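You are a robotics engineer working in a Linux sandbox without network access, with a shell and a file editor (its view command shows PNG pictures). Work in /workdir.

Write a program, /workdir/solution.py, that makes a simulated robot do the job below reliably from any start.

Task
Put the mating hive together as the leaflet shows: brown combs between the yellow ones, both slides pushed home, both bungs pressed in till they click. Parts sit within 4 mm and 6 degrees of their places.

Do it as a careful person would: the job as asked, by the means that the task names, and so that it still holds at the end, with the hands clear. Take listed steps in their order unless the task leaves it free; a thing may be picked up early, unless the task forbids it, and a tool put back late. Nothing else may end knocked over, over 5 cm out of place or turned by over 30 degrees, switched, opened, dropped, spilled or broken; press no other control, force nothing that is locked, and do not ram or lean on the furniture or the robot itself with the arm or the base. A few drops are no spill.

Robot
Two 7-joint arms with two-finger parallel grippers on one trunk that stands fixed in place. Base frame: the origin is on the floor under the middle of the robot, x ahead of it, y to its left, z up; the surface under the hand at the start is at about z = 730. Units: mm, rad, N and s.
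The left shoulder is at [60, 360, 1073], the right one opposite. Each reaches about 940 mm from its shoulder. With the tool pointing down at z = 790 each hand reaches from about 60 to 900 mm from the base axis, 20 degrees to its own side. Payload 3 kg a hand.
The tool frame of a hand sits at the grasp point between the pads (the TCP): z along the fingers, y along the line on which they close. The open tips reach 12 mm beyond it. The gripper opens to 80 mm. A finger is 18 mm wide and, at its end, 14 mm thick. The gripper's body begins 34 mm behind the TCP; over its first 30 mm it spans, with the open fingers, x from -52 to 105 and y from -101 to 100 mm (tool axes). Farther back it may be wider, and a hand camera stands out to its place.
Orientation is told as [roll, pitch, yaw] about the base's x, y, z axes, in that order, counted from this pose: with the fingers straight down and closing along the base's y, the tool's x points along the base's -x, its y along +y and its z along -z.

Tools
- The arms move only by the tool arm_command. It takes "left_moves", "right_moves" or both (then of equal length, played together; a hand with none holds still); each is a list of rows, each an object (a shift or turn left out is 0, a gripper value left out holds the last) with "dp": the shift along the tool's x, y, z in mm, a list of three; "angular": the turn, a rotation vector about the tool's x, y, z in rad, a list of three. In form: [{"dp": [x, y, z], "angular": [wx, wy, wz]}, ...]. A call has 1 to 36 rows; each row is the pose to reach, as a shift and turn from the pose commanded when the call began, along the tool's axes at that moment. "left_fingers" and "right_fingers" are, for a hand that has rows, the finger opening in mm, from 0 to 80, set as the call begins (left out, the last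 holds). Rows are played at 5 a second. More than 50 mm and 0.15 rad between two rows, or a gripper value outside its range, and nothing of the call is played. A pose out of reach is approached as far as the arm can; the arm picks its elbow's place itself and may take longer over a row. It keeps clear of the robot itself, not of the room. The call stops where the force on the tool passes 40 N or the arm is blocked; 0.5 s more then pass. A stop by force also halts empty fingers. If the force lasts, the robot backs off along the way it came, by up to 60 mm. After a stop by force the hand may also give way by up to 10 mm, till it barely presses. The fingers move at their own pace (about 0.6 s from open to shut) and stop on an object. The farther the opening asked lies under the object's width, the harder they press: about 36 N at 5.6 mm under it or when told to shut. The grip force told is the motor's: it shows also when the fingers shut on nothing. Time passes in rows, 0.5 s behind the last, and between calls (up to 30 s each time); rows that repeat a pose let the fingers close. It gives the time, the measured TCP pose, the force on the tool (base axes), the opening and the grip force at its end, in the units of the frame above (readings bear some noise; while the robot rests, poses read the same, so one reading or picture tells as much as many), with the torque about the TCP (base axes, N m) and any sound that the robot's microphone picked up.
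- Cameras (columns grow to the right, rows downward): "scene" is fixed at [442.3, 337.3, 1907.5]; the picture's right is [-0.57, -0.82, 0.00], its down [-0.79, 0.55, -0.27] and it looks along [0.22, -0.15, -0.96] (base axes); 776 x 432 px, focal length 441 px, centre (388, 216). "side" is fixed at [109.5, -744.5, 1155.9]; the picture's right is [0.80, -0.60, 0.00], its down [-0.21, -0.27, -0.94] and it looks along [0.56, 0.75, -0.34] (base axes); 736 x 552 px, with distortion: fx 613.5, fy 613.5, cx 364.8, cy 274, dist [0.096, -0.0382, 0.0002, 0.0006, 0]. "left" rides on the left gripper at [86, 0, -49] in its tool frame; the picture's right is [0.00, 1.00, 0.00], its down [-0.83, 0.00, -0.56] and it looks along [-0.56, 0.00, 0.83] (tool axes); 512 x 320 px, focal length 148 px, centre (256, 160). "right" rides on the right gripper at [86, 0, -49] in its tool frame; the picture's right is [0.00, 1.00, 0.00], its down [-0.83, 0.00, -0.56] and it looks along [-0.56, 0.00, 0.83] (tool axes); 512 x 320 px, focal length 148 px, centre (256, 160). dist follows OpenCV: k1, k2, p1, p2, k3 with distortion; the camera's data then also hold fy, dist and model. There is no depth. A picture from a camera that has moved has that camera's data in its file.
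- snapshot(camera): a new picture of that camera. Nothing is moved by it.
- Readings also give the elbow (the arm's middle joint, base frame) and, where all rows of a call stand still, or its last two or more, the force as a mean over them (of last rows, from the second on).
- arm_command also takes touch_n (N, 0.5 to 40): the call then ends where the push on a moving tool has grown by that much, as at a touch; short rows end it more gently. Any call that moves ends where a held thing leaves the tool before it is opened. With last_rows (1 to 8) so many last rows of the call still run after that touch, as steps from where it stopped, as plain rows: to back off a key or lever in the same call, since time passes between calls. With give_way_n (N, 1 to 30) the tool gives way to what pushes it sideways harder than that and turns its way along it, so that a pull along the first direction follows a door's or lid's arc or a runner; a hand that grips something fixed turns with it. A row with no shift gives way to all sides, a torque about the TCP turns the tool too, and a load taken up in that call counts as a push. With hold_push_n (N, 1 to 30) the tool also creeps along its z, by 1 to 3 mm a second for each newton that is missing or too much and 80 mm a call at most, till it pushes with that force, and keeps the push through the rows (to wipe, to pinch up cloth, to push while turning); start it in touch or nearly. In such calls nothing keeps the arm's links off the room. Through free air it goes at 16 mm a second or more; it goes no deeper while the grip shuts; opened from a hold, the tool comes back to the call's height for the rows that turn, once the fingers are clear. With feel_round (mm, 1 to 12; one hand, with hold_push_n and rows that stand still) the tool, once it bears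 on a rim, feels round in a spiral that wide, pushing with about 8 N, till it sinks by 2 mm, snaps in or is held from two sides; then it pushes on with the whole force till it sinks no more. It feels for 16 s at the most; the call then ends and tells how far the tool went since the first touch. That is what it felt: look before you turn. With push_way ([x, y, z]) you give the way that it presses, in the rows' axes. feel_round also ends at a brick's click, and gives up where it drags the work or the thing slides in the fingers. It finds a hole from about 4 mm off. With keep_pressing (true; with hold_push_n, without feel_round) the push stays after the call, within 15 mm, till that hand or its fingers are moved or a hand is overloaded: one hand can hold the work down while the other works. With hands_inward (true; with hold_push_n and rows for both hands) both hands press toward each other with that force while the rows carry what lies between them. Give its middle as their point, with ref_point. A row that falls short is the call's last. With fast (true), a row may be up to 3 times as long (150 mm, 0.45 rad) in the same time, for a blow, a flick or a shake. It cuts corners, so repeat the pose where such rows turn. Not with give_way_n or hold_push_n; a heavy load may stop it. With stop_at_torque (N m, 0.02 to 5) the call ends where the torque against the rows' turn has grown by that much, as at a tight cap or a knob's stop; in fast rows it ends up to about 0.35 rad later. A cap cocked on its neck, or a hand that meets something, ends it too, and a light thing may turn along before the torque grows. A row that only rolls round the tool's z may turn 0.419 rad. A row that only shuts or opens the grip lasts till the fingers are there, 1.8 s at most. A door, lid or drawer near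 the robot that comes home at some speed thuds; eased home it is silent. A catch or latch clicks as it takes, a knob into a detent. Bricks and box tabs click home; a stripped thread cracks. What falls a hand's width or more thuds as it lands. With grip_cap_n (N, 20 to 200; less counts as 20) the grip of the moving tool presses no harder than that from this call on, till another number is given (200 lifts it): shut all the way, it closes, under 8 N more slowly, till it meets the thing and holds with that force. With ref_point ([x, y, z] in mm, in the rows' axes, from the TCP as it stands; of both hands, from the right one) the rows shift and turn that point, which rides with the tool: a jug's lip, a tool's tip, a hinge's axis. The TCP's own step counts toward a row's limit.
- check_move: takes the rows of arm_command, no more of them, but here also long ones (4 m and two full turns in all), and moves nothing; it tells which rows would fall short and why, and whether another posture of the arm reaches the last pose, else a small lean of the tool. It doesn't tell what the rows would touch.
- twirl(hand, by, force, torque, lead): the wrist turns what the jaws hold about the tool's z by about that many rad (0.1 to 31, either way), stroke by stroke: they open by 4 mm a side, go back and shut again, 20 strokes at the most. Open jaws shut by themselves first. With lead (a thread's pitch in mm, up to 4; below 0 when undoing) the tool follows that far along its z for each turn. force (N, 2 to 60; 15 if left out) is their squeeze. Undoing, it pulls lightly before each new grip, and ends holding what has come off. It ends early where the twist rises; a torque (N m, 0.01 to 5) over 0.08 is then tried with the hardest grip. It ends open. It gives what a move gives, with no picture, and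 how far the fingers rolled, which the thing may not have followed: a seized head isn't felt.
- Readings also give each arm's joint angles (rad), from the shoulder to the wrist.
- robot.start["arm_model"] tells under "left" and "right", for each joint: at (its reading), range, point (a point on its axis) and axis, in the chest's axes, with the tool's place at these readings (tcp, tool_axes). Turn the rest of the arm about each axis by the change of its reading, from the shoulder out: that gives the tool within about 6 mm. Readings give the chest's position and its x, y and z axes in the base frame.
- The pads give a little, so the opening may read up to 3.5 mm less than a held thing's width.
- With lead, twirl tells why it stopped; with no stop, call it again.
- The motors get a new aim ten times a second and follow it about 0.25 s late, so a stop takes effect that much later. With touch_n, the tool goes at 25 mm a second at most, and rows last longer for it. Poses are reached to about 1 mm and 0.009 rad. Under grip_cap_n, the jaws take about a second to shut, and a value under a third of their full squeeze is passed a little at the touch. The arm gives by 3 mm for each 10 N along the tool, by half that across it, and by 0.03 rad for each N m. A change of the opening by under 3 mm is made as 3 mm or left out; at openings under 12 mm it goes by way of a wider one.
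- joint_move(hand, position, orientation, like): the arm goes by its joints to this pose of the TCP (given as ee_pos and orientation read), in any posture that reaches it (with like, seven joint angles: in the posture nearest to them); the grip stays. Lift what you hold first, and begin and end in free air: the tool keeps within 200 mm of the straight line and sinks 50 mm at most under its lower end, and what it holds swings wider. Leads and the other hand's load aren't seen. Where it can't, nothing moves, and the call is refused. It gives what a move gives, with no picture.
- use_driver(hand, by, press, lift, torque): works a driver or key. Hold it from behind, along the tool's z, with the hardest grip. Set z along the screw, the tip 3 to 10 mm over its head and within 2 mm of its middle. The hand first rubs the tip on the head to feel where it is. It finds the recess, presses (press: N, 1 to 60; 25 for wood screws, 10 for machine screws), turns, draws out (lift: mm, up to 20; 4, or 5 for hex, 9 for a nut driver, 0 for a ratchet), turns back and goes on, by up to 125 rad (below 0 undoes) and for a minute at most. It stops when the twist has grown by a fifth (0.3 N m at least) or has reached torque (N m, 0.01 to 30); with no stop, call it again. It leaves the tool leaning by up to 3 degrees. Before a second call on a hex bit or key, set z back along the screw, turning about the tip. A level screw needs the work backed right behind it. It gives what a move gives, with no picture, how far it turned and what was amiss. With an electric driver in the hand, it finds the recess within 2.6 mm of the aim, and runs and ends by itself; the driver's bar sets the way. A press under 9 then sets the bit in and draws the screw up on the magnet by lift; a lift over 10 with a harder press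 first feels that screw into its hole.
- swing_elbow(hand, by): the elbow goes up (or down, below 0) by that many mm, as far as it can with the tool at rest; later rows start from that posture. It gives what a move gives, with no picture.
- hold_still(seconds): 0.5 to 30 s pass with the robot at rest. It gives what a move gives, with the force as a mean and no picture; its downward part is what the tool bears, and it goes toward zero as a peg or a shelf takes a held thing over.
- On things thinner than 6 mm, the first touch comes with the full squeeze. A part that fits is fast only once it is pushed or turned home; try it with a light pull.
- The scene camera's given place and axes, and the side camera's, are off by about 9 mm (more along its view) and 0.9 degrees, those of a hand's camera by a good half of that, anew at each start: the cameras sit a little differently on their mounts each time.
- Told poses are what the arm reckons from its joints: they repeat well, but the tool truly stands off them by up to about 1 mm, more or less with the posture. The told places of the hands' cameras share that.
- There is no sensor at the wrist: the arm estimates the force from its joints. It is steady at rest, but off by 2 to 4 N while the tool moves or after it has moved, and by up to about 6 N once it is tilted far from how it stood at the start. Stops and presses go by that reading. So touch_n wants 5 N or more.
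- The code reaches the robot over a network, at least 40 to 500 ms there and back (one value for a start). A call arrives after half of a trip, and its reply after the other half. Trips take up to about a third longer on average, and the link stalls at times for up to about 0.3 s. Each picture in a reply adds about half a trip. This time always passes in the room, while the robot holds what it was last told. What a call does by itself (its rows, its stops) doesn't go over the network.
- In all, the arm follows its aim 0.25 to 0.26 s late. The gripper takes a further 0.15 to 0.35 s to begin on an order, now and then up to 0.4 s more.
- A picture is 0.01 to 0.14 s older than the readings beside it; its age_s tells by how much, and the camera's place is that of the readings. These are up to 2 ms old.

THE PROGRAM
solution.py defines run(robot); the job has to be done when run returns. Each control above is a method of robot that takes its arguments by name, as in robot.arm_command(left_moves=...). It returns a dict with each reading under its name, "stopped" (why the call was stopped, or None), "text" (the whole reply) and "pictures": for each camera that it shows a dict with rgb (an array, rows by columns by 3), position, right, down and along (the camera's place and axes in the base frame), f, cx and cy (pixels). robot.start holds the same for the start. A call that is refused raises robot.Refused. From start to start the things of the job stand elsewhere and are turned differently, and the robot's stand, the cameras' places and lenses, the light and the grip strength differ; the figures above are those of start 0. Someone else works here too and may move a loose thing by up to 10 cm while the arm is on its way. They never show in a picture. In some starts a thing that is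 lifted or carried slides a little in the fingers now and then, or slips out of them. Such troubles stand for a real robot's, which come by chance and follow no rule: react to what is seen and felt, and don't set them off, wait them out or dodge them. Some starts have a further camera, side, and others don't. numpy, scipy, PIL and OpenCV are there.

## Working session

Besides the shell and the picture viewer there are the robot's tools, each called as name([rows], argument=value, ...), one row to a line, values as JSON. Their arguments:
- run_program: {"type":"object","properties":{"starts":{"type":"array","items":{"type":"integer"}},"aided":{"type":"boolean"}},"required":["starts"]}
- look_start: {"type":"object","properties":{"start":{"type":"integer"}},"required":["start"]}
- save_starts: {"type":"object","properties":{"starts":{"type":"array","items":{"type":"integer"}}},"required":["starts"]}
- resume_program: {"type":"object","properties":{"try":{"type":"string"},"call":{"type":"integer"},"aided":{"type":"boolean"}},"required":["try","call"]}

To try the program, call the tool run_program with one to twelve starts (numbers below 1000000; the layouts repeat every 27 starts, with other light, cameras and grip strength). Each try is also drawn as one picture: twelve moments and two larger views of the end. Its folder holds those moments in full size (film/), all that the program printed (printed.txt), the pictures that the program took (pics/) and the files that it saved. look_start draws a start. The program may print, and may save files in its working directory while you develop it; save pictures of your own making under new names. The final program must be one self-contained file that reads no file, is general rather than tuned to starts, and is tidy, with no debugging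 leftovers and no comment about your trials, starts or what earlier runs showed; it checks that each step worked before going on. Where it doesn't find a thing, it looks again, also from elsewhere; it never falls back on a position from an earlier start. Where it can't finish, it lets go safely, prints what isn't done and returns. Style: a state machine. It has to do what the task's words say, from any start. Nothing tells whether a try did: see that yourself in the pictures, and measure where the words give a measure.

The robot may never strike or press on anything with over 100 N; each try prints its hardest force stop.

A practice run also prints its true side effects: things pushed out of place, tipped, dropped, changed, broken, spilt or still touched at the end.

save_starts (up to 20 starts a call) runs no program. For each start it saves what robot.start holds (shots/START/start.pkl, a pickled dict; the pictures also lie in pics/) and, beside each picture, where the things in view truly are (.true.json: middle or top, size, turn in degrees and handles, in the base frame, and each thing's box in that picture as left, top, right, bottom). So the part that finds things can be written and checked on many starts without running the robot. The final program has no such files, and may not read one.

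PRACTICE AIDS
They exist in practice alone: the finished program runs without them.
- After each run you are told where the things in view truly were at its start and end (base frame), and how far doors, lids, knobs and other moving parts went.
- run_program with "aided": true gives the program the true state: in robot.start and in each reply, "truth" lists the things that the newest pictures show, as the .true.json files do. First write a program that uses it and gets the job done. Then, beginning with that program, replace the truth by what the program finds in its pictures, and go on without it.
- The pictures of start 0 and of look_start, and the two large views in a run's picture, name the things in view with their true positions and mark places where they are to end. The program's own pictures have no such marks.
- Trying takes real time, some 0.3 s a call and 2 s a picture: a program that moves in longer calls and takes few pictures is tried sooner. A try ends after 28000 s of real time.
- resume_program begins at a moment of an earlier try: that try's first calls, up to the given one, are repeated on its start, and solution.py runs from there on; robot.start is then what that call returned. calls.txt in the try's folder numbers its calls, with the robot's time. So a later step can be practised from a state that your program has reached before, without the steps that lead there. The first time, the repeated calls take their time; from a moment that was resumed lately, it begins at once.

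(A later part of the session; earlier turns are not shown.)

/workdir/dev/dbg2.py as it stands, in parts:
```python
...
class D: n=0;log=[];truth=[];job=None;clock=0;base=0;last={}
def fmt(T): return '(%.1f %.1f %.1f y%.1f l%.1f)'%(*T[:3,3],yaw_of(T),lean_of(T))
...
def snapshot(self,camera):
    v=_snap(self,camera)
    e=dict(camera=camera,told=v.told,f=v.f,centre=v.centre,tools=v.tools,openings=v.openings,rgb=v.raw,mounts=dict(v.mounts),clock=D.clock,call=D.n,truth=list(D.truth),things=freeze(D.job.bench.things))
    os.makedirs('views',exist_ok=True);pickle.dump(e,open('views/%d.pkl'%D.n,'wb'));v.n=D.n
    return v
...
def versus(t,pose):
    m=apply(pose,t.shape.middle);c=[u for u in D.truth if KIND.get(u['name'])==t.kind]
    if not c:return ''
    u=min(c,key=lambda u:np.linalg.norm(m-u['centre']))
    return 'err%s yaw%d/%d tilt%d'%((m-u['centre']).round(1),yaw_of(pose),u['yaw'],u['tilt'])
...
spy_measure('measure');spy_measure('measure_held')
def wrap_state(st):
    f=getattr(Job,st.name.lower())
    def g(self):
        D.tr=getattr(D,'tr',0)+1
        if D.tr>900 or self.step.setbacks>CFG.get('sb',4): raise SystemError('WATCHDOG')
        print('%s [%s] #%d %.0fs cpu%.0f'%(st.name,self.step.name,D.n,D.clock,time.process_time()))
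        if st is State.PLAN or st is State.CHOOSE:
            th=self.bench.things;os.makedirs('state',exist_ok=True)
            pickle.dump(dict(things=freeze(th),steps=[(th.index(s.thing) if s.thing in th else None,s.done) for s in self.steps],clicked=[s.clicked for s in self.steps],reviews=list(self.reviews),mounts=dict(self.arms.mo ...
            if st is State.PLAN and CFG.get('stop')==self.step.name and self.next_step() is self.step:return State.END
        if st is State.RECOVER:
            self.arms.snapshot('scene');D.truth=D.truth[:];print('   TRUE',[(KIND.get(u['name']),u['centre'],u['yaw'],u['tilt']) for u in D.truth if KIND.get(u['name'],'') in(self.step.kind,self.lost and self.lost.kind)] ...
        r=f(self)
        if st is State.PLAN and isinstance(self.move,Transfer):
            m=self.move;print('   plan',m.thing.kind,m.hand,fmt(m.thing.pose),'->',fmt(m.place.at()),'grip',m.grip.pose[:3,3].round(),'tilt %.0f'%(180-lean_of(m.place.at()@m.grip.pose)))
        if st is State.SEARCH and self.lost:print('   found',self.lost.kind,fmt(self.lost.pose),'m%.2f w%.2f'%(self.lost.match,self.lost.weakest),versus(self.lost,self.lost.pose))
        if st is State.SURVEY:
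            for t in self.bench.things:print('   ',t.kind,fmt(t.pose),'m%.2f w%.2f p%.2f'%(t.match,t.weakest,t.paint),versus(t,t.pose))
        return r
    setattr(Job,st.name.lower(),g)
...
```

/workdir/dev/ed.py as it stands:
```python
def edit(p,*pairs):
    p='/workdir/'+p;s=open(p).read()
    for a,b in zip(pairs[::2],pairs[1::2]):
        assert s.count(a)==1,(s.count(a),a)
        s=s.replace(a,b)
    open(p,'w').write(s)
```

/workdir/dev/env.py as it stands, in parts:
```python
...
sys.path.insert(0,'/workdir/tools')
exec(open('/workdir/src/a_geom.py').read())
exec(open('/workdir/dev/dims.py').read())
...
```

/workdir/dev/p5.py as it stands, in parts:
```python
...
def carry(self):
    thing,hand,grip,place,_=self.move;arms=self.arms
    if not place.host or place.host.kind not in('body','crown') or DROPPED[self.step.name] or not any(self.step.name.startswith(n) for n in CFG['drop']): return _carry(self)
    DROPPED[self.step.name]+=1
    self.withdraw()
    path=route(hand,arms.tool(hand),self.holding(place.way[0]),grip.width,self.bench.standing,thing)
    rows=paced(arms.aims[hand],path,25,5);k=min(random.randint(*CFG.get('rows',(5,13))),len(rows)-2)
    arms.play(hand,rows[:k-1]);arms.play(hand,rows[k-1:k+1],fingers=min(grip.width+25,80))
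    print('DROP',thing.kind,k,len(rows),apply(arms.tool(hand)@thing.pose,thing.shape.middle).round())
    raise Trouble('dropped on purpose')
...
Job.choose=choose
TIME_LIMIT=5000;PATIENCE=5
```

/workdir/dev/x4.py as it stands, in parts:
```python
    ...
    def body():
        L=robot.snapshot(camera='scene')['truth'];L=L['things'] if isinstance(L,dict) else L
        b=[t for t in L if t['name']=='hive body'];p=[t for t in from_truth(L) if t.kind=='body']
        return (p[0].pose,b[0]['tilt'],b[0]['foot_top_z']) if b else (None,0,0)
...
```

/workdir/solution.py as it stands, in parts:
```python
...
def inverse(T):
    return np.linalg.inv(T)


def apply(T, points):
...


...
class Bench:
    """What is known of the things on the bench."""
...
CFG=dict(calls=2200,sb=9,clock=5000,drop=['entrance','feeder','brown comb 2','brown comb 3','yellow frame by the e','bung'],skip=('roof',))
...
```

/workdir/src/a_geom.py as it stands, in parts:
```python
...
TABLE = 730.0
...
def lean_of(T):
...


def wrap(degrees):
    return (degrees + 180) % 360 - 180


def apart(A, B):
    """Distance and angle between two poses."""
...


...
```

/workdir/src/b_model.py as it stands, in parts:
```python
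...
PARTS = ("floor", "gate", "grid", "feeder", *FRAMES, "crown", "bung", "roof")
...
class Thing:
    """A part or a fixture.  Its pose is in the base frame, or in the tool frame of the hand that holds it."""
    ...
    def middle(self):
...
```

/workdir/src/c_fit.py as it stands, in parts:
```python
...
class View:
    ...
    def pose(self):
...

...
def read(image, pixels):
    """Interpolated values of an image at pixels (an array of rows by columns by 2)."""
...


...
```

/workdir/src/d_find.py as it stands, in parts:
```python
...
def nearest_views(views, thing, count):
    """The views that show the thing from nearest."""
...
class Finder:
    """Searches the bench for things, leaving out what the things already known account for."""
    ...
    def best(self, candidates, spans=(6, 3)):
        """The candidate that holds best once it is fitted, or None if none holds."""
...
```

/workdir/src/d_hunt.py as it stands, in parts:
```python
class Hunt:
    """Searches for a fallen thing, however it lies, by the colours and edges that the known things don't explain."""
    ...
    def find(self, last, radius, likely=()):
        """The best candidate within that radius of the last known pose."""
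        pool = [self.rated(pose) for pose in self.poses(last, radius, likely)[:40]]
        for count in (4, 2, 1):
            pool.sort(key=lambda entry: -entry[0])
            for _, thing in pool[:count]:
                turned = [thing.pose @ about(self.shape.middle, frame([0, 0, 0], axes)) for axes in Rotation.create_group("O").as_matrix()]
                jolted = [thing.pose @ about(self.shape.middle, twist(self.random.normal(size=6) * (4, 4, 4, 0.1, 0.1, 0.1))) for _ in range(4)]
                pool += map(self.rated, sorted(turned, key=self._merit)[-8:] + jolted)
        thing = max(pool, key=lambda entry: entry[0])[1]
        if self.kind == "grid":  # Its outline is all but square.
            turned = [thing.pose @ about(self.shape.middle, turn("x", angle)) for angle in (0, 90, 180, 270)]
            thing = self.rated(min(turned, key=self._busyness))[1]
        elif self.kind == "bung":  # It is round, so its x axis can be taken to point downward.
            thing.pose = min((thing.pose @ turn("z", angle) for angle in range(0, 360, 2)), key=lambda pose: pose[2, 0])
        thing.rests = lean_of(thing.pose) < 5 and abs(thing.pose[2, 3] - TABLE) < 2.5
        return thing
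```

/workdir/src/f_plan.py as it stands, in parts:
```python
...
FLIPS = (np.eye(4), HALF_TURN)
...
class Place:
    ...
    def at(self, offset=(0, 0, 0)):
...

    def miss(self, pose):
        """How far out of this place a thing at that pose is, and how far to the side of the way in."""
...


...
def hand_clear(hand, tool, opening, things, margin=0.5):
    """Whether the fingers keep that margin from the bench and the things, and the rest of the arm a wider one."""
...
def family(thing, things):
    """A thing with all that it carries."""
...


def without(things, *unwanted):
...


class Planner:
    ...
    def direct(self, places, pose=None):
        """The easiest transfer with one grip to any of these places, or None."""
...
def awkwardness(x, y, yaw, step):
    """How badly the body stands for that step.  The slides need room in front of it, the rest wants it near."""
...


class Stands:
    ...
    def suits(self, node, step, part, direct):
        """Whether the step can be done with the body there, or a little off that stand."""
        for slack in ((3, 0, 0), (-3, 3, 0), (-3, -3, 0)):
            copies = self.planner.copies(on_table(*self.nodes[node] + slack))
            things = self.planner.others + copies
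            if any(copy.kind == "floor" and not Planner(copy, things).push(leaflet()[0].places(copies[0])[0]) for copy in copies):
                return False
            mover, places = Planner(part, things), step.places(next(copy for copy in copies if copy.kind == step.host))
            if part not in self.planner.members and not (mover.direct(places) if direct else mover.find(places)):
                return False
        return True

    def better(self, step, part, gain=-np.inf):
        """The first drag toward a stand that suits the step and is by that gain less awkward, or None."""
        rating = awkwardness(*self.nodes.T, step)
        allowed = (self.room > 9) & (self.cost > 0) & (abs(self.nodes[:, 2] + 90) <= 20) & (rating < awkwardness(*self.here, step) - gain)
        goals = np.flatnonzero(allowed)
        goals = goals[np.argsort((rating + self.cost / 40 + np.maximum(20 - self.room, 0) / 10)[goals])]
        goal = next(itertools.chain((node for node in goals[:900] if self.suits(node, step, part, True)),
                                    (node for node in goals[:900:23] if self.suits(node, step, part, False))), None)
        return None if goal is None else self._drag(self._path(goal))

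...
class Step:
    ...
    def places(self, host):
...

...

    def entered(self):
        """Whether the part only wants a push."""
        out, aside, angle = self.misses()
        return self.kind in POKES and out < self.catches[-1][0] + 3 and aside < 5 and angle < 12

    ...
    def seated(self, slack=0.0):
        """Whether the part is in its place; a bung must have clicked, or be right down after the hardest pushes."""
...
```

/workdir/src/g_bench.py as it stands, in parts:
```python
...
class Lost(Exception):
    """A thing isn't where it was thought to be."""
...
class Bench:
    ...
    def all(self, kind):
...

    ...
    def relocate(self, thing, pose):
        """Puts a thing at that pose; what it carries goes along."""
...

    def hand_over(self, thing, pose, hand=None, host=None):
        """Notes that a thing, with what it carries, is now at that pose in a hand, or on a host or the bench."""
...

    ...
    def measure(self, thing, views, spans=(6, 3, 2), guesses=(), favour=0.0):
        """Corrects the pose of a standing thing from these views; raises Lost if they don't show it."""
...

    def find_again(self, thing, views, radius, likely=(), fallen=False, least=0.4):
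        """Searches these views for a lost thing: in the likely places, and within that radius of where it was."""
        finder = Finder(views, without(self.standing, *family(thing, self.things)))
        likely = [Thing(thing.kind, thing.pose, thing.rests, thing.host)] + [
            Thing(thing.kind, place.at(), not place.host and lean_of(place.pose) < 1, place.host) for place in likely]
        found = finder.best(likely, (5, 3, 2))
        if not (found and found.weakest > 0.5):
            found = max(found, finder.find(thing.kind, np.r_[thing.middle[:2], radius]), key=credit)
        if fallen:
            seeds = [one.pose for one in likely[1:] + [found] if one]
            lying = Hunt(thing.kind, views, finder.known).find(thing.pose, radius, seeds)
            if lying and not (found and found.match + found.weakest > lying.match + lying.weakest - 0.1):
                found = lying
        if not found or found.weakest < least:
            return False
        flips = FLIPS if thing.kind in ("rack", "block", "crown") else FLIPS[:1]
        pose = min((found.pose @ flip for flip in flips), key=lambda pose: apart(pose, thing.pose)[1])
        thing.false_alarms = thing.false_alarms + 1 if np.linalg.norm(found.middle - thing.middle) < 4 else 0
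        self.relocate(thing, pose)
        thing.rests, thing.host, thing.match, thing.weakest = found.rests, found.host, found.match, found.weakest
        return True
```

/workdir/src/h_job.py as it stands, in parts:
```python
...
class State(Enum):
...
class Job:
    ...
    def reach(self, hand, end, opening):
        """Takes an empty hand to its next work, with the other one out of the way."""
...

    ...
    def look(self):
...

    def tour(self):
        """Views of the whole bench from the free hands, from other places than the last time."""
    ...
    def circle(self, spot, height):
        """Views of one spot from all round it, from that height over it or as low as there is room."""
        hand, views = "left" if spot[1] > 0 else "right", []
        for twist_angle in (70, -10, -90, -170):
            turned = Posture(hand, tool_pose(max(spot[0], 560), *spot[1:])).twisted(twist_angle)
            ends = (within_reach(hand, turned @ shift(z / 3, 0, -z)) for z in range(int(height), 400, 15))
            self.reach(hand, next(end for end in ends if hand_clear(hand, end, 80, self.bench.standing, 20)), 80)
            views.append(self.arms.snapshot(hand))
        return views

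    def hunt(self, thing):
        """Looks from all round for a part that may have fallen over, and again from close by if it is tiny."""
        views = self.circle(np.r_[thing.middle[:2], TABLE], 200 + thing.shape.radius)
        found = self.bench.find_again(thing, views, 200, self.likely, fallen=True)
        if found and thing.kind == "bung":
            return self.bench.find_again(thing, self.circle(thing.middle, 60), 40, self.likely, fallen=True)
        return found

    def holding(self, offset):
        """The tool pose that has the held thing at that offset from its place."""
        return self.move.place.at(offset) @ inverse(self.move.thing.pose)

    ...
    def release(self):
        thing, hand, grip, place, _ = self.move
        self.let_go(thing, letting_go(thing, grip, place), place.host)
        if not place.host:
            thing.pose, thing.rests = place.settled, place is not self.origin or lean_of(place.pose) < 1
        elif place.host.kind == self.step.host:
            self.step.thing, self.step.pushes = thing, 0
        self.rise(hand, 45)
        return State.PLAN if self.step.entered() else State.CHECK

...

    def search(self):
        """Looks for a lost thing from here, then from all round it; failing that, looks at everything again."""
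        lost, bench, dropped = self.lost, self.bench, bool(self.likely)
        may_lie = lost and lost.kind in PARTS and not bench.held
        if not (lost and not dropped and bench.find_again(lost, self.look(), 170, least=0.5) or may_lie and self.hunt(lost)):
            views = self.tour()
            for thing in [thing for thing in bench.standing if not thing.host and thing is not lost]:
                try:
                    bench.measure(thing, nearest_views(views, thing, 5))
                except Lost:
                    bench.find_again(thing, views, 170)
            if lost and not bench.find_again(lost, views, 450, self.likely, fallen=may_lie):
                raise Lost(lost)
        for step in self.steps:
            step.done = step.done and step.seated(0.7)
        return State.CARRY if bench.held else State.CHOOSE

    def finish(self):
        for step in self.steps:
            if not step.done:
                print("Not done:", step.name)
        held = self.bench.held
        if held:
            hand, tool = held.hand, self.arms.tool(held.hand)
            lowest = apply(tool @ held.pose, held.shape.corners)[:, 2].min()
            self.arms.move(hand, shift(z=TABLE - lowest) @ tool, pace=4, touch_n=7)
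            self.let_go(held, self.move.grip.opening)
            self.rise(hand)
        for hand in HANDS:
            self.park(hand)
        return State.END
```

```bash
cd /workdir && dev/sd 030 150 | head -150
```

```text
== /workdir/runs/030_start16/log.txt
#58 DROP gate 7 24 [ 683. -117.  910.]
#65    TRUE [(gate, [662.0, -100.0, 735.0], -88.0, 68)]
#70    found gate (663.4 -138.7 731.9 y-87.5 l69.0) m0.74 w0.65 err[-0.3 -0.3  0. ] yaw-87/-88 tilt68
#79    plan body right (810.9 10.8 730.0 y-89.8 l0.0) -> (830.0 -20.0 730.0 y-80.0 l0.0) grip [ 36. -62. 101.] tilt 0
#92    plan gate right (663.4 -138.7 731.9 y-87.5 l69.0) -> (609.2 33.3 731.9 y60.0 l69.0) grip [ 0.  0. 58.] tilt 27
#110    plan gate left (609.3 33.3 731.9 y60.0 l69.0) -> (620.0 -118.9 730.5 y90.0 l14.0) grip [ 0.  0. 58.] tilt 26
#128    plan gate left (620.6 -126.6 732.0 y56.5 l90.0) -> (805.8 117.1 746.5 y-80.0 l0.0) grip [-18.   0.  67.] tilt 55
#195 DROP feeder 11 18 [ 668. -208.  916.]
#202    TRUE [(feeder, [556.0, -30.0, 753.0], 37.0, 89)]
#206    found feeder (585.2 -70.3 752.1 y31.5 l89.7) m0.72 w0.68 err[-0.6 -1.1 -0.7] yaw31/37 tilt89
#214 PLAN feeder: no way to do it
#214    TRUE [(feeder, [556.0, -30.0, 753.0], 37.0, 89)]
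#238 PLAN feeder: no way to do it
#238 GIVEN UP feeder
#238    plan comb left (612.6 186.7 748.0 y-89.5 l0.0) -> (742.8 23.1 759.0 y-95.0 l0.0) grip [ 0.  0. 90.] tilt 0
#241 DROP comb 12 15 [728.  42. 913.]
#248    TRUE [(comb, [612.0, 348.0, 794.0], -90.0, 0), (comb, [612.0, 268.0, 794.0], -90.0, 0), (comb, [749.0, 58.0, 857.0], -94.0, 35)]
#252    found comb (723.8 58.5 817.5 y85.9 l34.4) m0.71 w0.66 err[ 0.7 -1.3 -1.5] yaw85/-94 tilt35
#261    plan comb left (723.8 58.5 817.5 y85.9 l34.4) -> (742.8 23.1 759.0 y85.0 l0.0) grip [ 0.  0. 93.] tilt 35
#346 DROP comb 9 22 [653. 237. 913.]
#353    TRUE [(comb, [611.0, 264.0, 847.0], -84.0, 42), (comb, [748.0, 58.0, 805.0], -95.0, 0), (comb, [745.0, 23.0, 805.0], -95.0, 0)]
#357    found comb (638.2 277.6 810.8 y-83.8 l41.6) m0.72 w0.69 err[ 0.1 -0.6 -1.8] yaw-83/-84 tilt42
#365    plan comb left (638.2 277.6 810.8 y-83.8 l41.6) -> (741.6 -12.4 759.0 y84.9 l0.1) grip [ 0.  0. 92.] tilt 20
#416 DROP foundation 12 14 [744.  97. 913.]
#423    TRUE [(foundation, [753.0, 84.0, 858.0], -100.0, 38), (foundation, [738.0, -46.0, 805.0], 85.0, 0)]
#426    found foundation (730.2 100.1 821.6 y80.2 l38.5) m0.72 w0.67 err[ 0.1 -1.2 -0.4] yaw80/-100 tilt38
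#435    plan foundation right (730.2 100.1 821.6 y80.2 l38.5) -> (750.5 92.0 758.9 y84.9 l0.0) grip [  0.   0. 101.] tilt 35
#459 APPROACH crown board: the crown isnt where it was
#463    TRUE [(crown, [854.0, 326.0, 743.0], 101.0, 0)]
#465    found crown (854.9 324.7 730.0 y-79.1 l0.0) m0.85 w0.81 err[ 0.9 -1.3 -0. ] yaw-79/101 tilt0
#477    plan crown left (854.9 324.7 730.0 y-79.1 l0.0) -> (739.6 -10.1 854.9 y-95.2 l0.0) grip [ 0.  0. 23.] tilt 10
#504 DROP bung 6 26 [ 671. -303.  888.]
#511    TRUE [(bung, [639.0, -271.0, 747.0], 157.0, 93), (bung, [697.0, -401.0, 741.0], -124.0, 0)]
#516 SEARCH bung 1: the bung isnt where it was
#548    TRUE [(bung, [639.0, -271.0, 747.0], 157.0, 93), (bung, [697.0, -401.0, 741.0], -124.0, 0)]
#549    found bung (983.6 157.6 785.1 y-16.6 l128.4) m0.66 w0.49 err[336.2 431.2  31.2] yaw-16/157 tilt93
#582    plan bung right (695.7 -401.0 730.0 y0.1 l0.0) -> (749.2 68.0 855.3 y84.5 l0.2) grip [ 0.  0. 25.] tilt 15
#613 PLAN bung 2: no way to do it
#613    TRUE [(bung, [639.0, -271.0, 747.0], 157.0, 93), (bung, [749.0, 69.0, 866.0], -39.0, 0)]
#615 PLAN bung 2: no way to do it
#615 GIVEN UP bung 2
== /workdir/runs/030_start19/log.txt
#57 DROP gate 8 24 [689. -90. 910.]
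#64    TRUE [(gate, [668.0, -89.0, 739.0], -69.0, 67)]
#69    found gate (674.0 -130.9 726.9 y-75.5 l65.6) m0.77 w0.71 err[ 0.4  1.8 -2.6] yaw-75/-74 tilt68
#80    plan gate right (674.0 -130.9 726.9 y-75.5 l65.6) -> (570.5 113.7 730.5 y-60.0 l14.0) grip [ 0.  0. 64.] tilt 38
#97    plan gate left (567.6 119.0 732.0 y124.9 l90.0) -> (822.1 143.3 746.5 y-89.0 l0.0) grip [-18.   0.  67.] tilt 45
#166 DROP feeder 8 18 [ 704. -272.  916.]
#173    TRUE [(feeder, [751.0, -203.0, 771.0], -2.0, 89)]
#177    found feeder (758.5 -250.5 765.6 y-5.0 l87.6) m0.76 w0.74 err[-0.1  0.7 -0.4] yaw-5/-3 tilt89
#185 PLAN feeder: no way to do it
#185    TRUE [(feeder, [757.0, -202.0, 768.0], -3.0, 89)]
#209 PLAN feeder: no way to do it
#209 GIVEN UP feeder
#209    plan comb left (642.5 216.2 748.0 y101.6 l0.0) -> (731.1 42.5 759.0 y89.8 l0.0) grip [ 0.  0. 90.] tilt 0
#212 DROP comb 10 14 [709.  86. 912.]
#219    TRUE [(comb, [610.0, 373.0, 794.0], -78.0, 0), (comb, [626.0, 295.0, 794.0], -78.0, 0), (comb, [734.0, 113.0, 857.0], -88.0, 34)]
#223    found comb (709.1 113.5 817.8 y91.6 l34.5) m0.69 w0.62 err[ 1.2 -0.3 -1.3] yaw91/-88 tilt34
#231    plan comb left (709.1 113.5 817.8 y91.6 l34.5) -> (731.1 42.5 759.0 y89.8 l0.0) grip [ 0.  0. 93.] tilt 28
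#235    plan comb left (703.6 113.2 820.6 y91.3 l37.0) -> (731.1 42.5 759.0 y89.8 l0.0) grip [ 0.  0. 93.] tilt 28
#284 DROP comb 12 22 [671. 191. 912.]
#291    TRUE [(comb, [648.0, 174.0, 790.0], -89.0, 21), (comb, [732.0, 76.0, 805.0], -90.0, 0), (comb, [731.0, 41.0, 805.0], -90.0, 0)]
#295    found comb (665.7 179.5 742.8 y96.6 l16.9) m0.69 w0.64 err[ 0.5 -0.5 -0.2] yaw96/-83 tilt16
#304    plan comb right (665.7 179.5 742.8 y96.6 l16.9) -> (731.5 6.6 758.9 y89.9 l0.1) grip [ 0.  0. 90.] tilt 0
#356 DROP foundation 12 16 [708. 157. 913.]
#363    TRUE [(foundation, [731.0, -28.0, 805.0], -90.0, 0), (foundation, [702.0, 177.0, 794.0], -87.0, 1)]
#366    found foundation (703.2 175.6 747.2 y-87.5 l0.3) m0.70 w0.65 err[ 1.1 -0.5 -0.8] yaw-87/-87 tilt0
#375    plan foundation left (703.2 175.6 747.2 y-87.5 l0.3) -> (731.7 112.8 758.9 y-90.0 l0.1) grip [  0.   0. 100.] tilt 10
#384 INSERT yellow frame by the entrance: the left arm stopped: stopped in row 14 (left hand): TOUCH
#387    TRUE [(foundation, [731.0, -28.0, 805.0], -90.0, 0), (foundation, [732.0, 113.0, 868.0], -90.0, 1)]
#397 CHECK yellow frame by the entrance: the foundation isnt where it was
#399    TRUE [(foundation, [731.0, -28.0, 805.0], -90.0, 0), (foundation, [702.0, 176.0, 794.0], -88.0, 0)]
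#401    found foundation (703.4 176.3 747.3 y92.1 l0.5) m0.73 w0.68 err[ 1.1 -0.  -0.7] yaw92/-88 tilt0
#412    plan foundation left (703.4 176.3 747.3 y92.1 l0.5) -> (731.3 112.2 759.0 y89.9 l0.1) grip [ 0.  0. 98.] tilt 0
#465 GRIP bung 1: the bung isnt where it was
#467    TRUE [(bung, [639.0, -279.0, 741.0], 3.0, 0), (bung, [725.0, -470.0, 741.0], 7.0, 0)]
#469    found bung (637.8 -277.8 730.0 y0.1 l0.0) m0.60 w0.52 err[-1.2  1.2  0.2] yaw0/3 tilt0
#471    plan bung right (637.8 -277.8 730.0 y0.1 l0.0) -> (731.7 -72.1 855.8 y29.7 l0.7) grip [ 0.  0. 25.] tilt 15
#475 GRIP bung 1: the fingers didnt get hold of the part
#478    TRUE [(bung, [639.0, -279.0, 741.0], 3.0, 0), (bung, [725.0, -470.0, 741.0], 7.0, 0)]
#504    plan bung right (638.8 -278.0 730.0 y0.1 l0.0) -> (731.5 -71.7 855.9 y29.6 l0.7) grip [ 0.  0. 25.] tilt 15
#507 GRIP bung 1: the fingers didnt get hold of the part
#510    TRUE [(bung, [639.0, -279.0, 741.0], 3.0, 0), (bung, [725.0, -470.0, 741.0], 7.0, 0)]
#512    plan bung right (638.4 -277.6 730.0 y0.1 l0.0) -> (731.5 -71.7 855.9 y-0.4 l0.7) grip [ 0.  0. 25.] tilt 14
#516 DROP bung 9 17 [ 673. -201.  889.]
#523    TRUE [(bung, [684.0, -220.0, 773.0], -69.0, 91), (bung, [725.0, -470.0, 741.0], 7.0, 0)]
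#528 SEARCH bung 1: the bung isnt where it was
#563    TRUE [(bung, [684.0, -220.0, 773.0], -69.0, 91), (bung, [725.0, -470.0, 741.0], 7.0, 0)]
#564    found bung (958.2 134.2 793.2 y-1.9 l144.1) m0.62 w0.49 err[267.6 354.3  11.1] yaw-1/-69 tilt91
#597    plan bung right (724.4 -469.0 730.0 y-0.2 l0.0) -> (731.5 -71.7 855.9 y29.6 l0.7) grip [ 0.  0. 23.] tilt 1
#627 PLAN bung 2: no way to do it
#627    TRUE [(bung, [684.0, -220.0, 773.0], -69.0, 91), (bung, [732.0, -72.0, 867.0], 37.0, 1)]
#629 PLAN bung 2: no way to do it
#629 GIVEN UP bung 2
== /workdir/runs/030_start4/log.txt
#24 APPROACH floor slide: the floor isnt where it was
#27    TRUE [(floor, [620.0, 121.0, 740.0], -86.0, 0)]
#29    found floor (572.4 117.6 730.0 y-85.6 l0.0) m0.76 w0.69 err[ 0.7  0.3 -0.3] yaw-85/-86 tilt0
#31    plan floor right (572.4 117.6 730.0 y-85.6 l0.0) -> (756.3 80.2 738.6 y-98.2 l0.0) grip [  0. -24.  17.] tilt 22
#78 DROP gate 8 23 [675. -63. 909.]
#85    TRUE [(gate, [627.0, 0.0, 735.0], -67.0, 68)]
#90    found gate (641.6 -36.1 731.9 y-67.4 l69.0) m0.76 w0.68 err[-0.2 -0.6  0. ] yaw-67/-67 tilt68
#99    plan gate right (641.6 -36.1 731.9 y-67.4 l69.0) -> (620.0 158.9 730.5 y-90.0 l14.0) grip [ 0.  0. 58.] tilt 26
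#117    plan gate left (619.9 166.3 732.0 y-83.4 l90.0) -> (820.6 127.7 746.5 y-90.2 l0.0) grip [-18.   0.  67.] tilt 35
#223 DROP feeder 6 15 [ 682. -230.  917.]
#230    TRUE [(feeder, [674.0, -254.0, 782.0], -78.0, 11)]
#234    found feeder (675.7 -264.0 730.0 y101.2 l0.0) m0.76 w0.73 err[-0.3  0.   0.2] yaw101/-78 tilt0
#242    plan feeder right (675.7 -264.0 730.0 y101.2 l0.0) -> (742.6 -66.0 747.0 y90.2 l0.0) grip [ 0.  0. 91.] tilt 0
#270 DROP comb 10 20 [686. 247. 913.]
#277    TRUE [(comb, [649.0, 466.0, 794.0], -92.0, 0), (comb, [674.0, 269.0, 776.0], -88.0, 2), (comb, [645.0, 306.0, 794.0], -92.0, 0)]
#281    found comb (673.6 266.5 729.5 y91.6 l0.3) m0.71 w0.66 err[-0.7 -0.4 -0.5] yaw91/-88 tilt0
#292    plan comb left (673.6 266.5 729.5 y91.6 l0.3) -> (741.1 62.7 759.0 y90.0 l0.0) grip [ 0.  0. 96.] tilt 0
#341 DROP comb 6 24 [660. 416. 914.]
#348    TRUE [(comb, [658.0, 523.0, 743.0], 87.0, 94), (comb, [742.0, 62.0, 805.0], -90.0, 0), (comb, [740.0, 97.0, 805.0], -90.0, 0)]
#352    found comb (639.5 479.4 741.6 y-43.3 l90.7) m0.62 w0.56 err[-0.2 -1.4 -2. ] yaw-43/88 tilt94
#360    plan comb left (639.5 479.4 741.6 y-43.3 l90.7) -> (665.6 -240.0 779.6 y-90.0 l82.4) grip [-8. 66. 87.] tilt 60
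#364 GRIP brown comb 3: the fingers didnt get hold of the part
#367    TRUE [(comb, [658.0, 523.0, 743.0], 88.0, 94), (comb, [742.0, 62.0, 805.0], -90.0, 0), (comb, [740.0, 97.0, 805.0], -90.0, 0)]
#393 PLAN brown comb 3: no way to do it
#393    TRUE [(comb, [658.0, 523.0, 743.0], 88.0, 94), (comb, [742.0, 62.0, 805.0], -90.0, 0), (comb, [740.0, 97.0, 805.0], -90.0, 0)]
#394 PLAN brown comb 3: no way to do it
#394 GIVEN UP brown comb 3
#394    plan foundation left (647.8 426.1 748.0 y88.3 l0.0) -> (740.8 -6.8 759.0 y90.2 l0.0) grip [ 0.  0. 98.] tilt 0
#420 DROP foundation 9 16 [693. 241. 913.]
#427    TRUE [(foundation, [690.0, 243.0, 776.0], -94.0, 1), (foundation, [740.0, -7.0, 805.0], -90.0, 0)]
#430    found foundation (690.1 243.2 730.0 y-93.7 l0.0) m0.70 w0.57 err[ 0.1 -0.8 -0. ] yaw-93/-94 tilt0
#438    plan foundation left (690.1 243.2 730.0 y-93.7 l0.0) -> (740.0 133.1 758.9 y-89.8 l0.0) grip [ 0.  0. 98.] tilt 0
#491 DROP bung 11 27 [ 698. -212.  909.]
#498    TRUE [(bung, [574.0, -318.0, 741.0], 35.0, 0), (bung, [753.0, -255.0, 741.0], 142.0, 180)]
#503    found bung (749.5 -258.8 730.0 y-0.2 l0.0) m0.58 w0.49 err[-3.5 -3.8  0.2] yaw0/142 tilt180
#534    plan bung right (749.5 -258.8 730.0 y-0.2 l0.0) -> (741.2 111.6 855.4 y30.1 l0.0) grip [ 0.  0. 25.] tilt 15
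#537    plan bung right (573.4 -317.3 730.0 y0.3 l0.0) -> (741.2 111.6 855.4 y120.1 l0.0) grip [ 0.  0. 25.] tilt 15
#568 PLAN bung 2: no way to do it
#568    TRUE [(bung, [742.0, 112.0, 866.0], 155.0, 0), (bung, [753.0, -255.0, 741.0], 142.0, 180)]
#570 PLAN bung 2: no way to do it
#570 GIVEN UP bung 2
== /workdir/runs/030_start8/log.txt
#89 GRIP entrance slide: the block isnt where it was
#91    TRUE [(gate, [650.0, -249.0, 772.0], -92.0, 3), (block, [649.0, -286.0, 743.0], -92.0, 0)]
#93    found block (647.8 -285.9 730.0 y-91.8 l0.0) m0.64 w0.52 err[-1.2  0.1 -0.2] yaw-91/-92 tilt0
#119    plan gate left (649.0 -260.8 735.4 y-91.0 l2.0) -> (820.0 121.7 746.5 y-90.0 l0.0) grip [-18.   0.  67.] tilt 35
#122 DROP gate 5 27 [ 652. -246.  910.]
#129    TRUE [(gate, [636.0, -239.0, 750.0], 127.0, 98)]
#134    found gate (638.1 -277.7 760.8 y102.9 l95.5) m0.76 w0.69 err[ 0.3 -1.  -0.5] yaw102/88 tilt96
#146    plan gate right (638.1 -277.7 760.8 y102.9 l95.5) -> (570.5 33.7 730.5 y-60.0 l14.0) grip [ 0.  0. 58.] tilt 50
#163    plan gate left (569.8 34.8 732.0 y109.6 l90.0) -> (820.0 121.7 746.5 y-90.0 l0.0) grip [-18.   0.  67.] tilt 55
#168    plan gate left (568.1 41.2 732.0 y105.4 l90.0) -> (820.0 121.7 746.5 y-90.0 l0.0) grip [-18.   0.  67.] tilt 55
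#233 DROP feeder 10 19 [ 672. -282.  916.]
#240    TRUE [(feeder, [664.0, -298.0, 805.0], -86.0, 1)]
```

```bash
cd /workdir && dev/sd 030_start8 170 | tail -n +12 | head -60
```

```text
#233 DROP feeder 10 19 [ 672. -282.  916.]
#240    TRUE [(feeder, [664.0, -298.0, 805.0], -86.0, 1)]
#244    found feeder (664.7 -298.9 757.4 y93.3 l0.3) m0.72 w0.69 err[-0.6 -0.9  1.6] yaw93/-86 tilt0
#252    plan feeder right (664.7 -298.9 757.4 y93.3 l0.3) -> (731.5 -124.7 747.0 y85.0 l0.0) grip [ 0.  0. 91.] tilt 0
#280 DROP comb 5 17 [626. 214. 913.]
#287    TRUE [(comb, [626.0, 313.0, 794.0], -98.0, 0), (comb, [615.0, 234.0, 794.0], -99.0, 1), (comb, [603.0, 155.0, 794.0], -98.0, 0)]
#291    found comb (614.2 234.6 747.5 y-98.9 l0.2) m0.72 w0.62 err[-0.9  0.7 -0.5] yaw-98/-99 tilt0
#302    plan comb left (614.2 234.6 747.5 y-98.9 l0.2) -> (743.0 2.2 759.0 y-95.2 l0.0) grip [ 0.  0. 90.] tilt 0
#309 CARRY brown comb 2: the left arm stopped: stopped in row 7 (left hand): the held thing left the tool; the commanded pose is now the measured one
#310    TRUE [(comb, [626.0, 314.0, 794.0], -99.0, 0), (comb, [616.0, 235.0, 794.0], -99.0, 0), (comb, [603.0, 156.0, 794.0], -99.0, 0)]
#314    found comb (614.0 234.4 747.7 y-98.9 l0.9) m0.74 w0.65 err[-2.   0.2 -0.3] yaw-98/-99 tilt0
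#322    plan comb left (614.0 234.4 747.7 y-98.9 l0.9) -> (743.0 2.2 759.0 y-95.2 l0.0) grip [ 0.  0. 90.] tilt 0
#406 DROP comb 8 43 [636. 281. 933.]
#413    TRUE [(comb, [519.0, 508.0, 746.0], -26.0, 85), (comb, [746.0, 3.0, 805.0], -95.0, 0), (comb, [749.0, 39.0, 805.0], -95.0, 0)]
#416 SEARCH brown comb 3: the comb isnt where it was
#447    TRUE [(comb, [511.0, 506.0, 738.0], 9.0, 90), (comb, [746.0, 3.0, 805.0], -95.0, 0), (comb, [749.0, 39.0, 805.0], -95.0, 0)]
#448    found comb (604.8 219.9 774.9 y81.9 l50.5) m0.63 w0.56 err[-138.3  215.9   -0.9] yaw81/-95 tilt0
#459    plan comb left (604.8 219.9 774.9 y81.9 l50.5) -> (590.0 -160.0 730.0 y-30.0 l0.0) grip [  0.   0. 102.] tilt 10
#462 GRIP brown comb 3: the fingers didnt get hold of the part
#466    TRUE [(comb, [511.0, 506.0, 738.0], 9.0, 90), (comb, [746.0, 3.0, 805.0], -95.0, 0), (comb, [749.0, 39.0, 805.0], -95.0, 0)]
#468    plan foundation left (619.9 275.4 748.0 y-98.3 l0.0) -> (590.0 -160.0 730.0 y-150.0 l0.0) grip [ 0.  0. 98.] tilt 0
#475 CARRY brown comb 3: the left arm stopped: stopped in row 6 (left hand): the held thing left the tool; the commanded pose is now the measured one
#476    TRUE [(comb, [511.0, 506.0, 738.0], 9.0, 90), (comb, [746.0, 3.0, 805.0], -95.0, 0), (comb, [749.0, 39.0, 805.0], -95.0, 0)]
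#480    found foundation (620.9 274.1 747.4 y-98.7 l0.7) m0.73 w0.60 err[-0.8 -0.3 -0.6] yaw-98/-99 tilt0
#488    plan comb left (609.5 217.4 773.4 y80.0 l50.4) -> (590.0 -160.0 730.0 y-30.0 l0.0) grip [  0.   0. 102.] tilt 10
#491    plan comb left (609.2 228.2 774.9 y81.4 l37.6) -> (741.2 -30.8 759.0 y-95.2 l0.0) grip [ 0.  0. 91.] tilt 10
#494    plan comb left (614.2 244.0 770.6 y79.8 l35.3) -> (741.2 -30.8 759.0 y-95.2 l0.0) grip [ 0.  0. 91.] tilt 10
#497    plan comb left (632.4 257.5 763.0 y81.2 l23.6) -> (741.2 -30.8 759.0 y-95.2 l0.0) grip [ 0.  0. 91.] tilt 10
#500    plan comb left (636.2 262.2 759.3 y81.4 l19.9) -> (741.2 -30.8 759.0 y-95.2 l0.0) grip [ 0.  0. 97.] tilt 10
#503    plan comb left (638.0 248.8 757.9 y81.7 l18.4) -> (741.2 -30.8 759.0 y-95.2 l0.0) grip [ 0.  0. 91.] tilt 10
#506    plan comb left (622.2 255.9 752.1 y81.3 l12.9) -> (741.2 -30.8 759.0 y-95.2 l0.0) grip [ 0.  0. 91.] tilt 10
#561 APPROACH yellow frame by the entrance: the foundation isnt where it was
#565    TRUE [(foundation, [737.0, -66.0, 805.0], -95.0, 0), (foundation, [741.0, -30.0, 805.0], 85.0, 0)]
#567    found foundation (739.6 -28.5 758.3 y-95.3 l1.0) m0.76 w0.68 err[-1.4  0.7 -0.7] yaw-95/85 tilt0
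#600    plan foundation left (739.6 -28.5 758.3 y-95.3 l1.0) -> (750.9 73.3 759.0 y-95.4 l0.0) grip [  0.   0. 100.] tilt 10
#603 DROP foundation 8 10 [750.  65. 913.]
#610    TRUE [(foundation, [737.0, -66.0, 805.0], -95.0, 0), (foundation, [752.0, 74.0, 805.0], 85.0, 0)]
#613    found foundation (751.8 77.8 759.3 y-95.3 l1.8) m0.79 w0.72 err[-0.4  2.3  0.2] yaw-95/85 tilt0
#622    plan body right (741.1 -29.8 730.0 y-95.4 l0.0) -> (740.0 -30.0 730.0 y-90.0 l0.0) grip [ 90. -62. 101.] tilt 0
#636    plan body right (736.7 -30.5 730.0 y-90.0 l0.0) -> (740.0 -30.0 730.0 y-95.0 l0.0) grip [ 90. -62. 101.] tilt 0
#649    plan body right (735.9 -29.8 730.0 y-94.5 l0.0) -> (740.0 -30.0 730.0 y-90.0 l0.0) grip [ 90. -62. 101.] tilt 0
#662    plan body right (737.6 -31.3 730.0 y-90.2 l0.0) -> (740.0 -30.0 730.0 y-95.0 l0.0) grip [ 90. -62. 101.] tilt 0
#675    plan body right (736.6 -29.7 730.0 y-94.4 l0.0) -> (740.0 -30.0 730.0 y-90.0 l0.0) grip [ 90. -62. 101.] tilt 0
#688    plan body right (737.5 -31.2 730.0 y-89.9 l0.0) -> (740.0 -30.0 730.0 y-95.0 l0.0) grip [ 90. -62. 101.] tilt 0
#701    plan body right (736.2 -29.8 730.0 y-94.6 l0.0) -> (740.0 -30.0 730.0 y-90.0 l0.0) grip [ 90. -62. 101.] tilt 0
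#714    plan body right (737.6 -30.6 730.0 y-89.9 l0.0) -> (740.0 -30.0 730.0 y-95.0 l0.0) grip [ 90. -62. 101.] tilt 0
#727    plan body right (735.8 -29.0 730.0 y-94.2 l0.0) -> (740.0 -30.0 730.0 y-90.0 l0.0) grip [ 90. -62. 101.] tilt 0
#740    plan body right (737.5 -29.3 730.0 y-90.0 l0.0) -> (740.0 -30.0 730.0 y-95.0 l0.0) grip [ 90. -62. 101.] tilt 0
#753    plan body right (736.6 -29.4 730.0 y-94.4 l0.0) -> (740.0 -30.0 730.0 y-90.0 l0.0) grip [ 90. -62. 101.] tilt 0
#766    plan body right (737.3 -30.2 730.0 y-90.0 l0.0) -> (740.0 -30.0 730.0 y-95.0 l0.0) grip [ 90. -62. 101.] tilt 0
#779    plan body right (735.9 -29.5 730.0 y-94.3 l0.0) -> (740.0 -30.0 730.0 y-90.0 l0.0) grip [ 90. -62. 101.] tilt 0
#792    plan body right (737.4 -30.8 730.0 y-90.2 l0.0) -> (740.0 -30.0 730.0 y-95.0 l0.0) grip [ 90. -62. 101.] tilt 0
#805    plan body right (736.5 -28.7 730.0 y-94.5 l0.0) -> (740.0 -30.0 730.0 y-90.0 l0.0) grip [ 90. -62. 101.] tilt 0
#818    plan body right (736.9 -29.8 730.0 y-90.1 l0.0) -> (740.0 -30.0 730.0 y-95.0 l0.0) grip [ 90. -62. 101.] tilt 0
#831    plan body right (736.6 -29.3 730.0 y-94.4 l0.0) -> (740.0 -30.0 730.0 y-90.0 l0.0) grip [ 90. -62. 101.] tilt 0
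#844    plan body right (737.5 -30.6 730.0 y-90.0 l0.0) -> (740.0 -30.0 730.0 y-95.0 l0.0) grip [ 90. -62. 101.] tilt 0
#857    plan body right (736.6 -29.8 730.0 y-94.6 l0.0) -> (740.0 -30.0 730.0 y-95.0 l0.0) grip [ 90. -62. 101.] tilt 0
#857 GIVEN UP yellow frame by the entrance
#857    plan crown left (835.5 415.0 730.0 y-115.9 l0.0) -> (736.6 -29.8 855.0 y-94.6 l0.0) grip [ 0.  0. 23.] tilt 10
#885 DROP bung 5 32 [ 691. -506.  884.]
```

```bash
cd /workdir && cp -r src src_bak_2 && python - <<'E'
exec(open('dev/ed.py').read())
s=open('src/g_bench.py').read()
i=s.index('    def find_again(')
s=s[:i]+'''    def _upright(self, thing, finder, radius, places):
        """The best candidate for a lost thing: in one of these places, or standing within that radius of where it was."""
        likely = [Thing(thing.kind, thing.pose, thing.rests, thing.host)] + [
            Thing(thing.kind, place.at(), not place.host and lean_of(place.pose) < 1, place.host) for place in places]
        found = finder.best(likely, (5, 3, 2))
        if found and found.weakest > 0.5:
            return found
        return max(found, finder.find(thing.kind, np.r_[thing.middle[:2], radius]), key=credit)

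    def _adopt(self, thing, found):
        flips = FLIPS if thing.kind in ("rack", "block", "crown") else FLIPS[:1]
        thing.false_alarms = thing.false_alarms + 1 if np.linalg.norm(found.middle - thing.middle) < 4 else 0
        self.relocate(thing, min((found.pose @ flip for flip in flips), key=lambda pose: apart(pose, thing.pose)[1]))
        thing.rests, thing.host, thing.match, thing.weakest = found.rests, found.host, found.match, found.weakest

    def find_again(self, thing, views, radius, least, places=()):
        """Searches these views for a thing that may have been moved; gives whether it is found."""
        found = self._upright(thing, Finder(views, without(self.standing, *family(thing, self.things))), radius, places)
        if found and found.weakest >= least:
            self._adopt(thing, found)
        return bool(found and found.weakest >= least)

    def find_fallen(self, thing, views, radius, places):
        """Puts a part that may have fallen over where it most likely lies; gives whether that is certain."""
        finder = Finder(views, without(self.standing, *family(thing, self.things)))
        upright = self._upright(thing, finder, radius, places)
        seeds = [place.at() for place in places] + ([upright.pose] if upright else [])
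        found = Hunt(thing.kind, views, finder.known).find(thing.pose, radius, seeds)
        certain = found.match + found.weakest > 1.12 and found.paint > (0.3 if thing.kind == "bung" else 0.6)
        if upright and upright.match + upright.weakest > found.match + found.weakest - 0.1:
            if np.linalg.norm(upright.middle - found.middle) < 15 or not certain and upright.host and thing.kind != "bung":
                found, certain = upright, certain or upright.weakest > 0.5
        self._adopt(thing, found)
        return certain
'''
open('src/g_bench.py','w').write(s)
s=open('src/h_job.py').read()
i=s.index('    def hunt(');j=s.index('    def holding(')
s=s[:i]+'''    def hunt(self, thing, views, radius):
        """Searches these views for a part that may have fallen over, and looks from close by if they leave a doubt."""
        bench, last = self.bench, thing.pose
        if bench.find_fallen(thing, views, radius, self.likely) and thing.kind != "bung":
            return True
        if bench.find_fallen(thing, self.circle(thing.middle, 30 + 1.2 * thing.shape.radius), 50, self.likely):
            return True
        bench.hand_over(thing, last)
        return False

'''+s[j:]
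i=s.index('    def search(');j=s.index('    def finish(')
s=s[:i]+'''    def search(self):
        """Looks for a lost thing from here, then from all round it; failing that, looks at everything again."""
        lost, bench, dropped = self.lost, self.bench, bool(self.likely)
        may_lie = lost and lost.kind in PARTS and not bench.held
        found = lost and not dropped and bench.find_again(lost, self.look(), 170, 0.5)
        if may_lie and not found:
            found = self.hunt(lost, self.circle(np.r_[lost.middle[:2], TABLE], 200 + lost.shape.radius), 200)
        if not found:
            views = self.tour()
            for thing in [thing for thing in bench.standing if not thing.host and thing is not lost]:
                try:
                    bench.measure(thing, nearest_views(views, thing, 5))
                except Lost:
                    bench.find_again(thing, views, 170, 0.4)
            if lost and not (self.hunt(lost, views, 450) if may_lie else bench.find_again(lost, views, 450, 0.4)):
                raise Lost(lost)
        if dropped:
            self.step.claim(lost, bench.all(self.step.host)[0])
        for step in self.steps:
            step.done = step.done and step.seated(0.7)
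        return State.CARRY if bench.held else State.CHOOSE

'''+s[j:]
open('src/h_job.py','w').write(s)
edit('src/h_job.py','''            self.reach(hand, next(end for end in ends if hand_clear(hand, end, 80, self.bench.standing, 20)), 80)
            views.append(self.arms.snapshot(hand))
        return views
''','''            for end in itertools.islice((end for end in ends if hand_clear(hand, end, 80, self.bench.standing, 20)), 1):
                self.reach(hand, end, 80)
            views.append(self.arms.snapshot(hand))
        return views
''',
'''            thing.pose, thing.rests = place.settled, place is not self.origin or lean_of(place.pose) < 1
''','''            thing.pose, thing.rests = place.settled, place is not self.origin or stands_on_bench(place.pose)
''')
edit('src/g_bench.py','not place.host and lean_of(place.pose) < 1, place.host)','not place.host and stands_on_bench(place.pose), place.host)')
edit('src/d_hunt.py','thing.rests = lean_of(thing.pose) < 5 and abs(thing.pose[2, 3] - TABLE) < 2.5','thing.rests = stands_on_bench(thing.pose)')
edit('src/a_geom.py','def wrap(degrees):','''def stands_on_bench(T):
    return lean_of(T) < 5 and abs(T[2, 3] - TABLE) < 2.5


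def wrap(degrees):''')
edit('src/f_plan.py','''    def entered(self):''','''    def claim(self, thing, host):
        """Takes a dropped part as this step's if it has fallen into the step's place."""
        misses = [(np.linalg.norm(place.miss(thing.pose)[1]), abs(place.miss(thing.pose)[0]), apart(place.at(), thing.pose)[1])
                  for place in self.places(host)]
        if thing.kind == self.kind and any(aside < 5 and out < 9 and angle < 16 for aside, out, angle in misses):
            self.thing, thing.host, thing.rests = thing, host, False
            self.done = self.seated()

    def entered(self):''',
'''        allowed = (self.room > 9) & (self.cost > 0) & (abs(self.nodes[:, 2] + 90) <= 20) & (rating < awkwardness(*self.here, step) - gain)
''','''        allowed = (self.room > 9) & (self.cost > 0) & (abs(self.nodes[:, 2] + 90) <= 20)
        allowed &= rating < awkwardness(*self.here, step) - gain
''',
'''            if part not in self.planner.members and not (mover.direct(places) if direct else mover.find(places)):
''','''            if part not in self.planner.members and not (mover.direct(places) if direct else mover.find(places)):
''')
E
grep -n "drags\|Stands(" src/*.py
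```

```text
src/h_job.py:220:                 lambda: step.kind == "grid" and Stands(body, things).better(step, parts[0], 1.5),
src/h_job.py:224:                 lambda: (step.entered() or not step.thing) and Stands(body, things).better(step, planners[0].thing),
```

```bash
cd /workdir && python - <<'E'
exec(open('dev/ed.py').read())
edit('src/f_plan.py','''        rating = awkwardness(*self.nodes.T, step)
''','''        if part not in self.planner.members and (abs(apply(inverse(self.body.pose), part.middle)[:2]) < (136, 69)).all():
            return None  # It has fallen onto the body.
        rating = awkwardness(*self.nodes.T, step)
''')
edit('dev/p5.py',"DROPPED[self.step.name] or","DROPPED[self.step.name]>=CFG.get('times',1) or")
edit('dev/dbg2.py',"def wrap_state(st):","""_ff=Bench.find_fallen
def find_fallen(self,t,views,*a):
    r=_ff(self,t,views,*a);print('   fallen v%s'%[v.n for v in views],t.kind,fmt(t.pose),'m%.2f w%.2f p%.2f'%(t.match,t.weakest,D.p),versus(t,t.pose),r);return r
Bench.find_fallen=find_fallen
_hf=Hunt.find
def hf(self,*a):
    r=_hf(self,*a);D.p=r.paint;return r
Hunt.find=hf
def wrap_state(st):""")
E
sed -i 's/\/^DROP|^GIVEN|^   found|/\/^DROP|^GIVEN|^   fallen|/' dev/sd
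for s in 4 8 16 19; do grep -h "^PLAN \[bung 1\]" runs/030_start$s/log.txt | head -1; done
./mk2 "dict(calls=1900, sb=12, clock=6000, resume=('runs/030_start8',882), drop=['bung'], times=3, skip=('roof',), rows=(5,13))"; cat dev/p5.py >> solution.py; sed -i 's/^TIME_LIMIT=5000;PATIENCE=5/TIME_LIMIT=6000;PATIENCE=10/' solution.py; ls runs/030_start8/state | sort -n | tail -12; ls runs/030_start16/state | sort -n | tail -12
```

```text
PLAN [bung 1] #487 1013s cpu209
PLAN [bung 1] #881 1777s cpu350
PLAN [bung 1] #500 1209s cpu358
PLAN [bung 1] #461 997s cpu193
818.pkl
831.pkl
844.pkl
857.pkl
881.pkl
916.pkl
947.pkl
968.pkl
978.pkl
1011.pkl
1032.pkl
1041.pkl
343.pkl
365.pkl
389.pkl
413.pkl
435.pkl
459.pkl
477.pkl
500.pkl
582.pkl
603.pkl
613.pkl
615.pkl
```

```bash
cd /workdir && ./mk2 "dict(calls=1900, sb=12, clock=6000, drop=['bung'], times=2, skip=('floor','gate','comb','foundation','roof'), rows=(5,13))"; cat dev/p5.py >> solution.py; sed -i 's/^TIME_LIMIT=5000;PATIENCE=5/TIME_LIMIT=6000;PATIENCE=9/' solution.py
```

```text
(no output)
```

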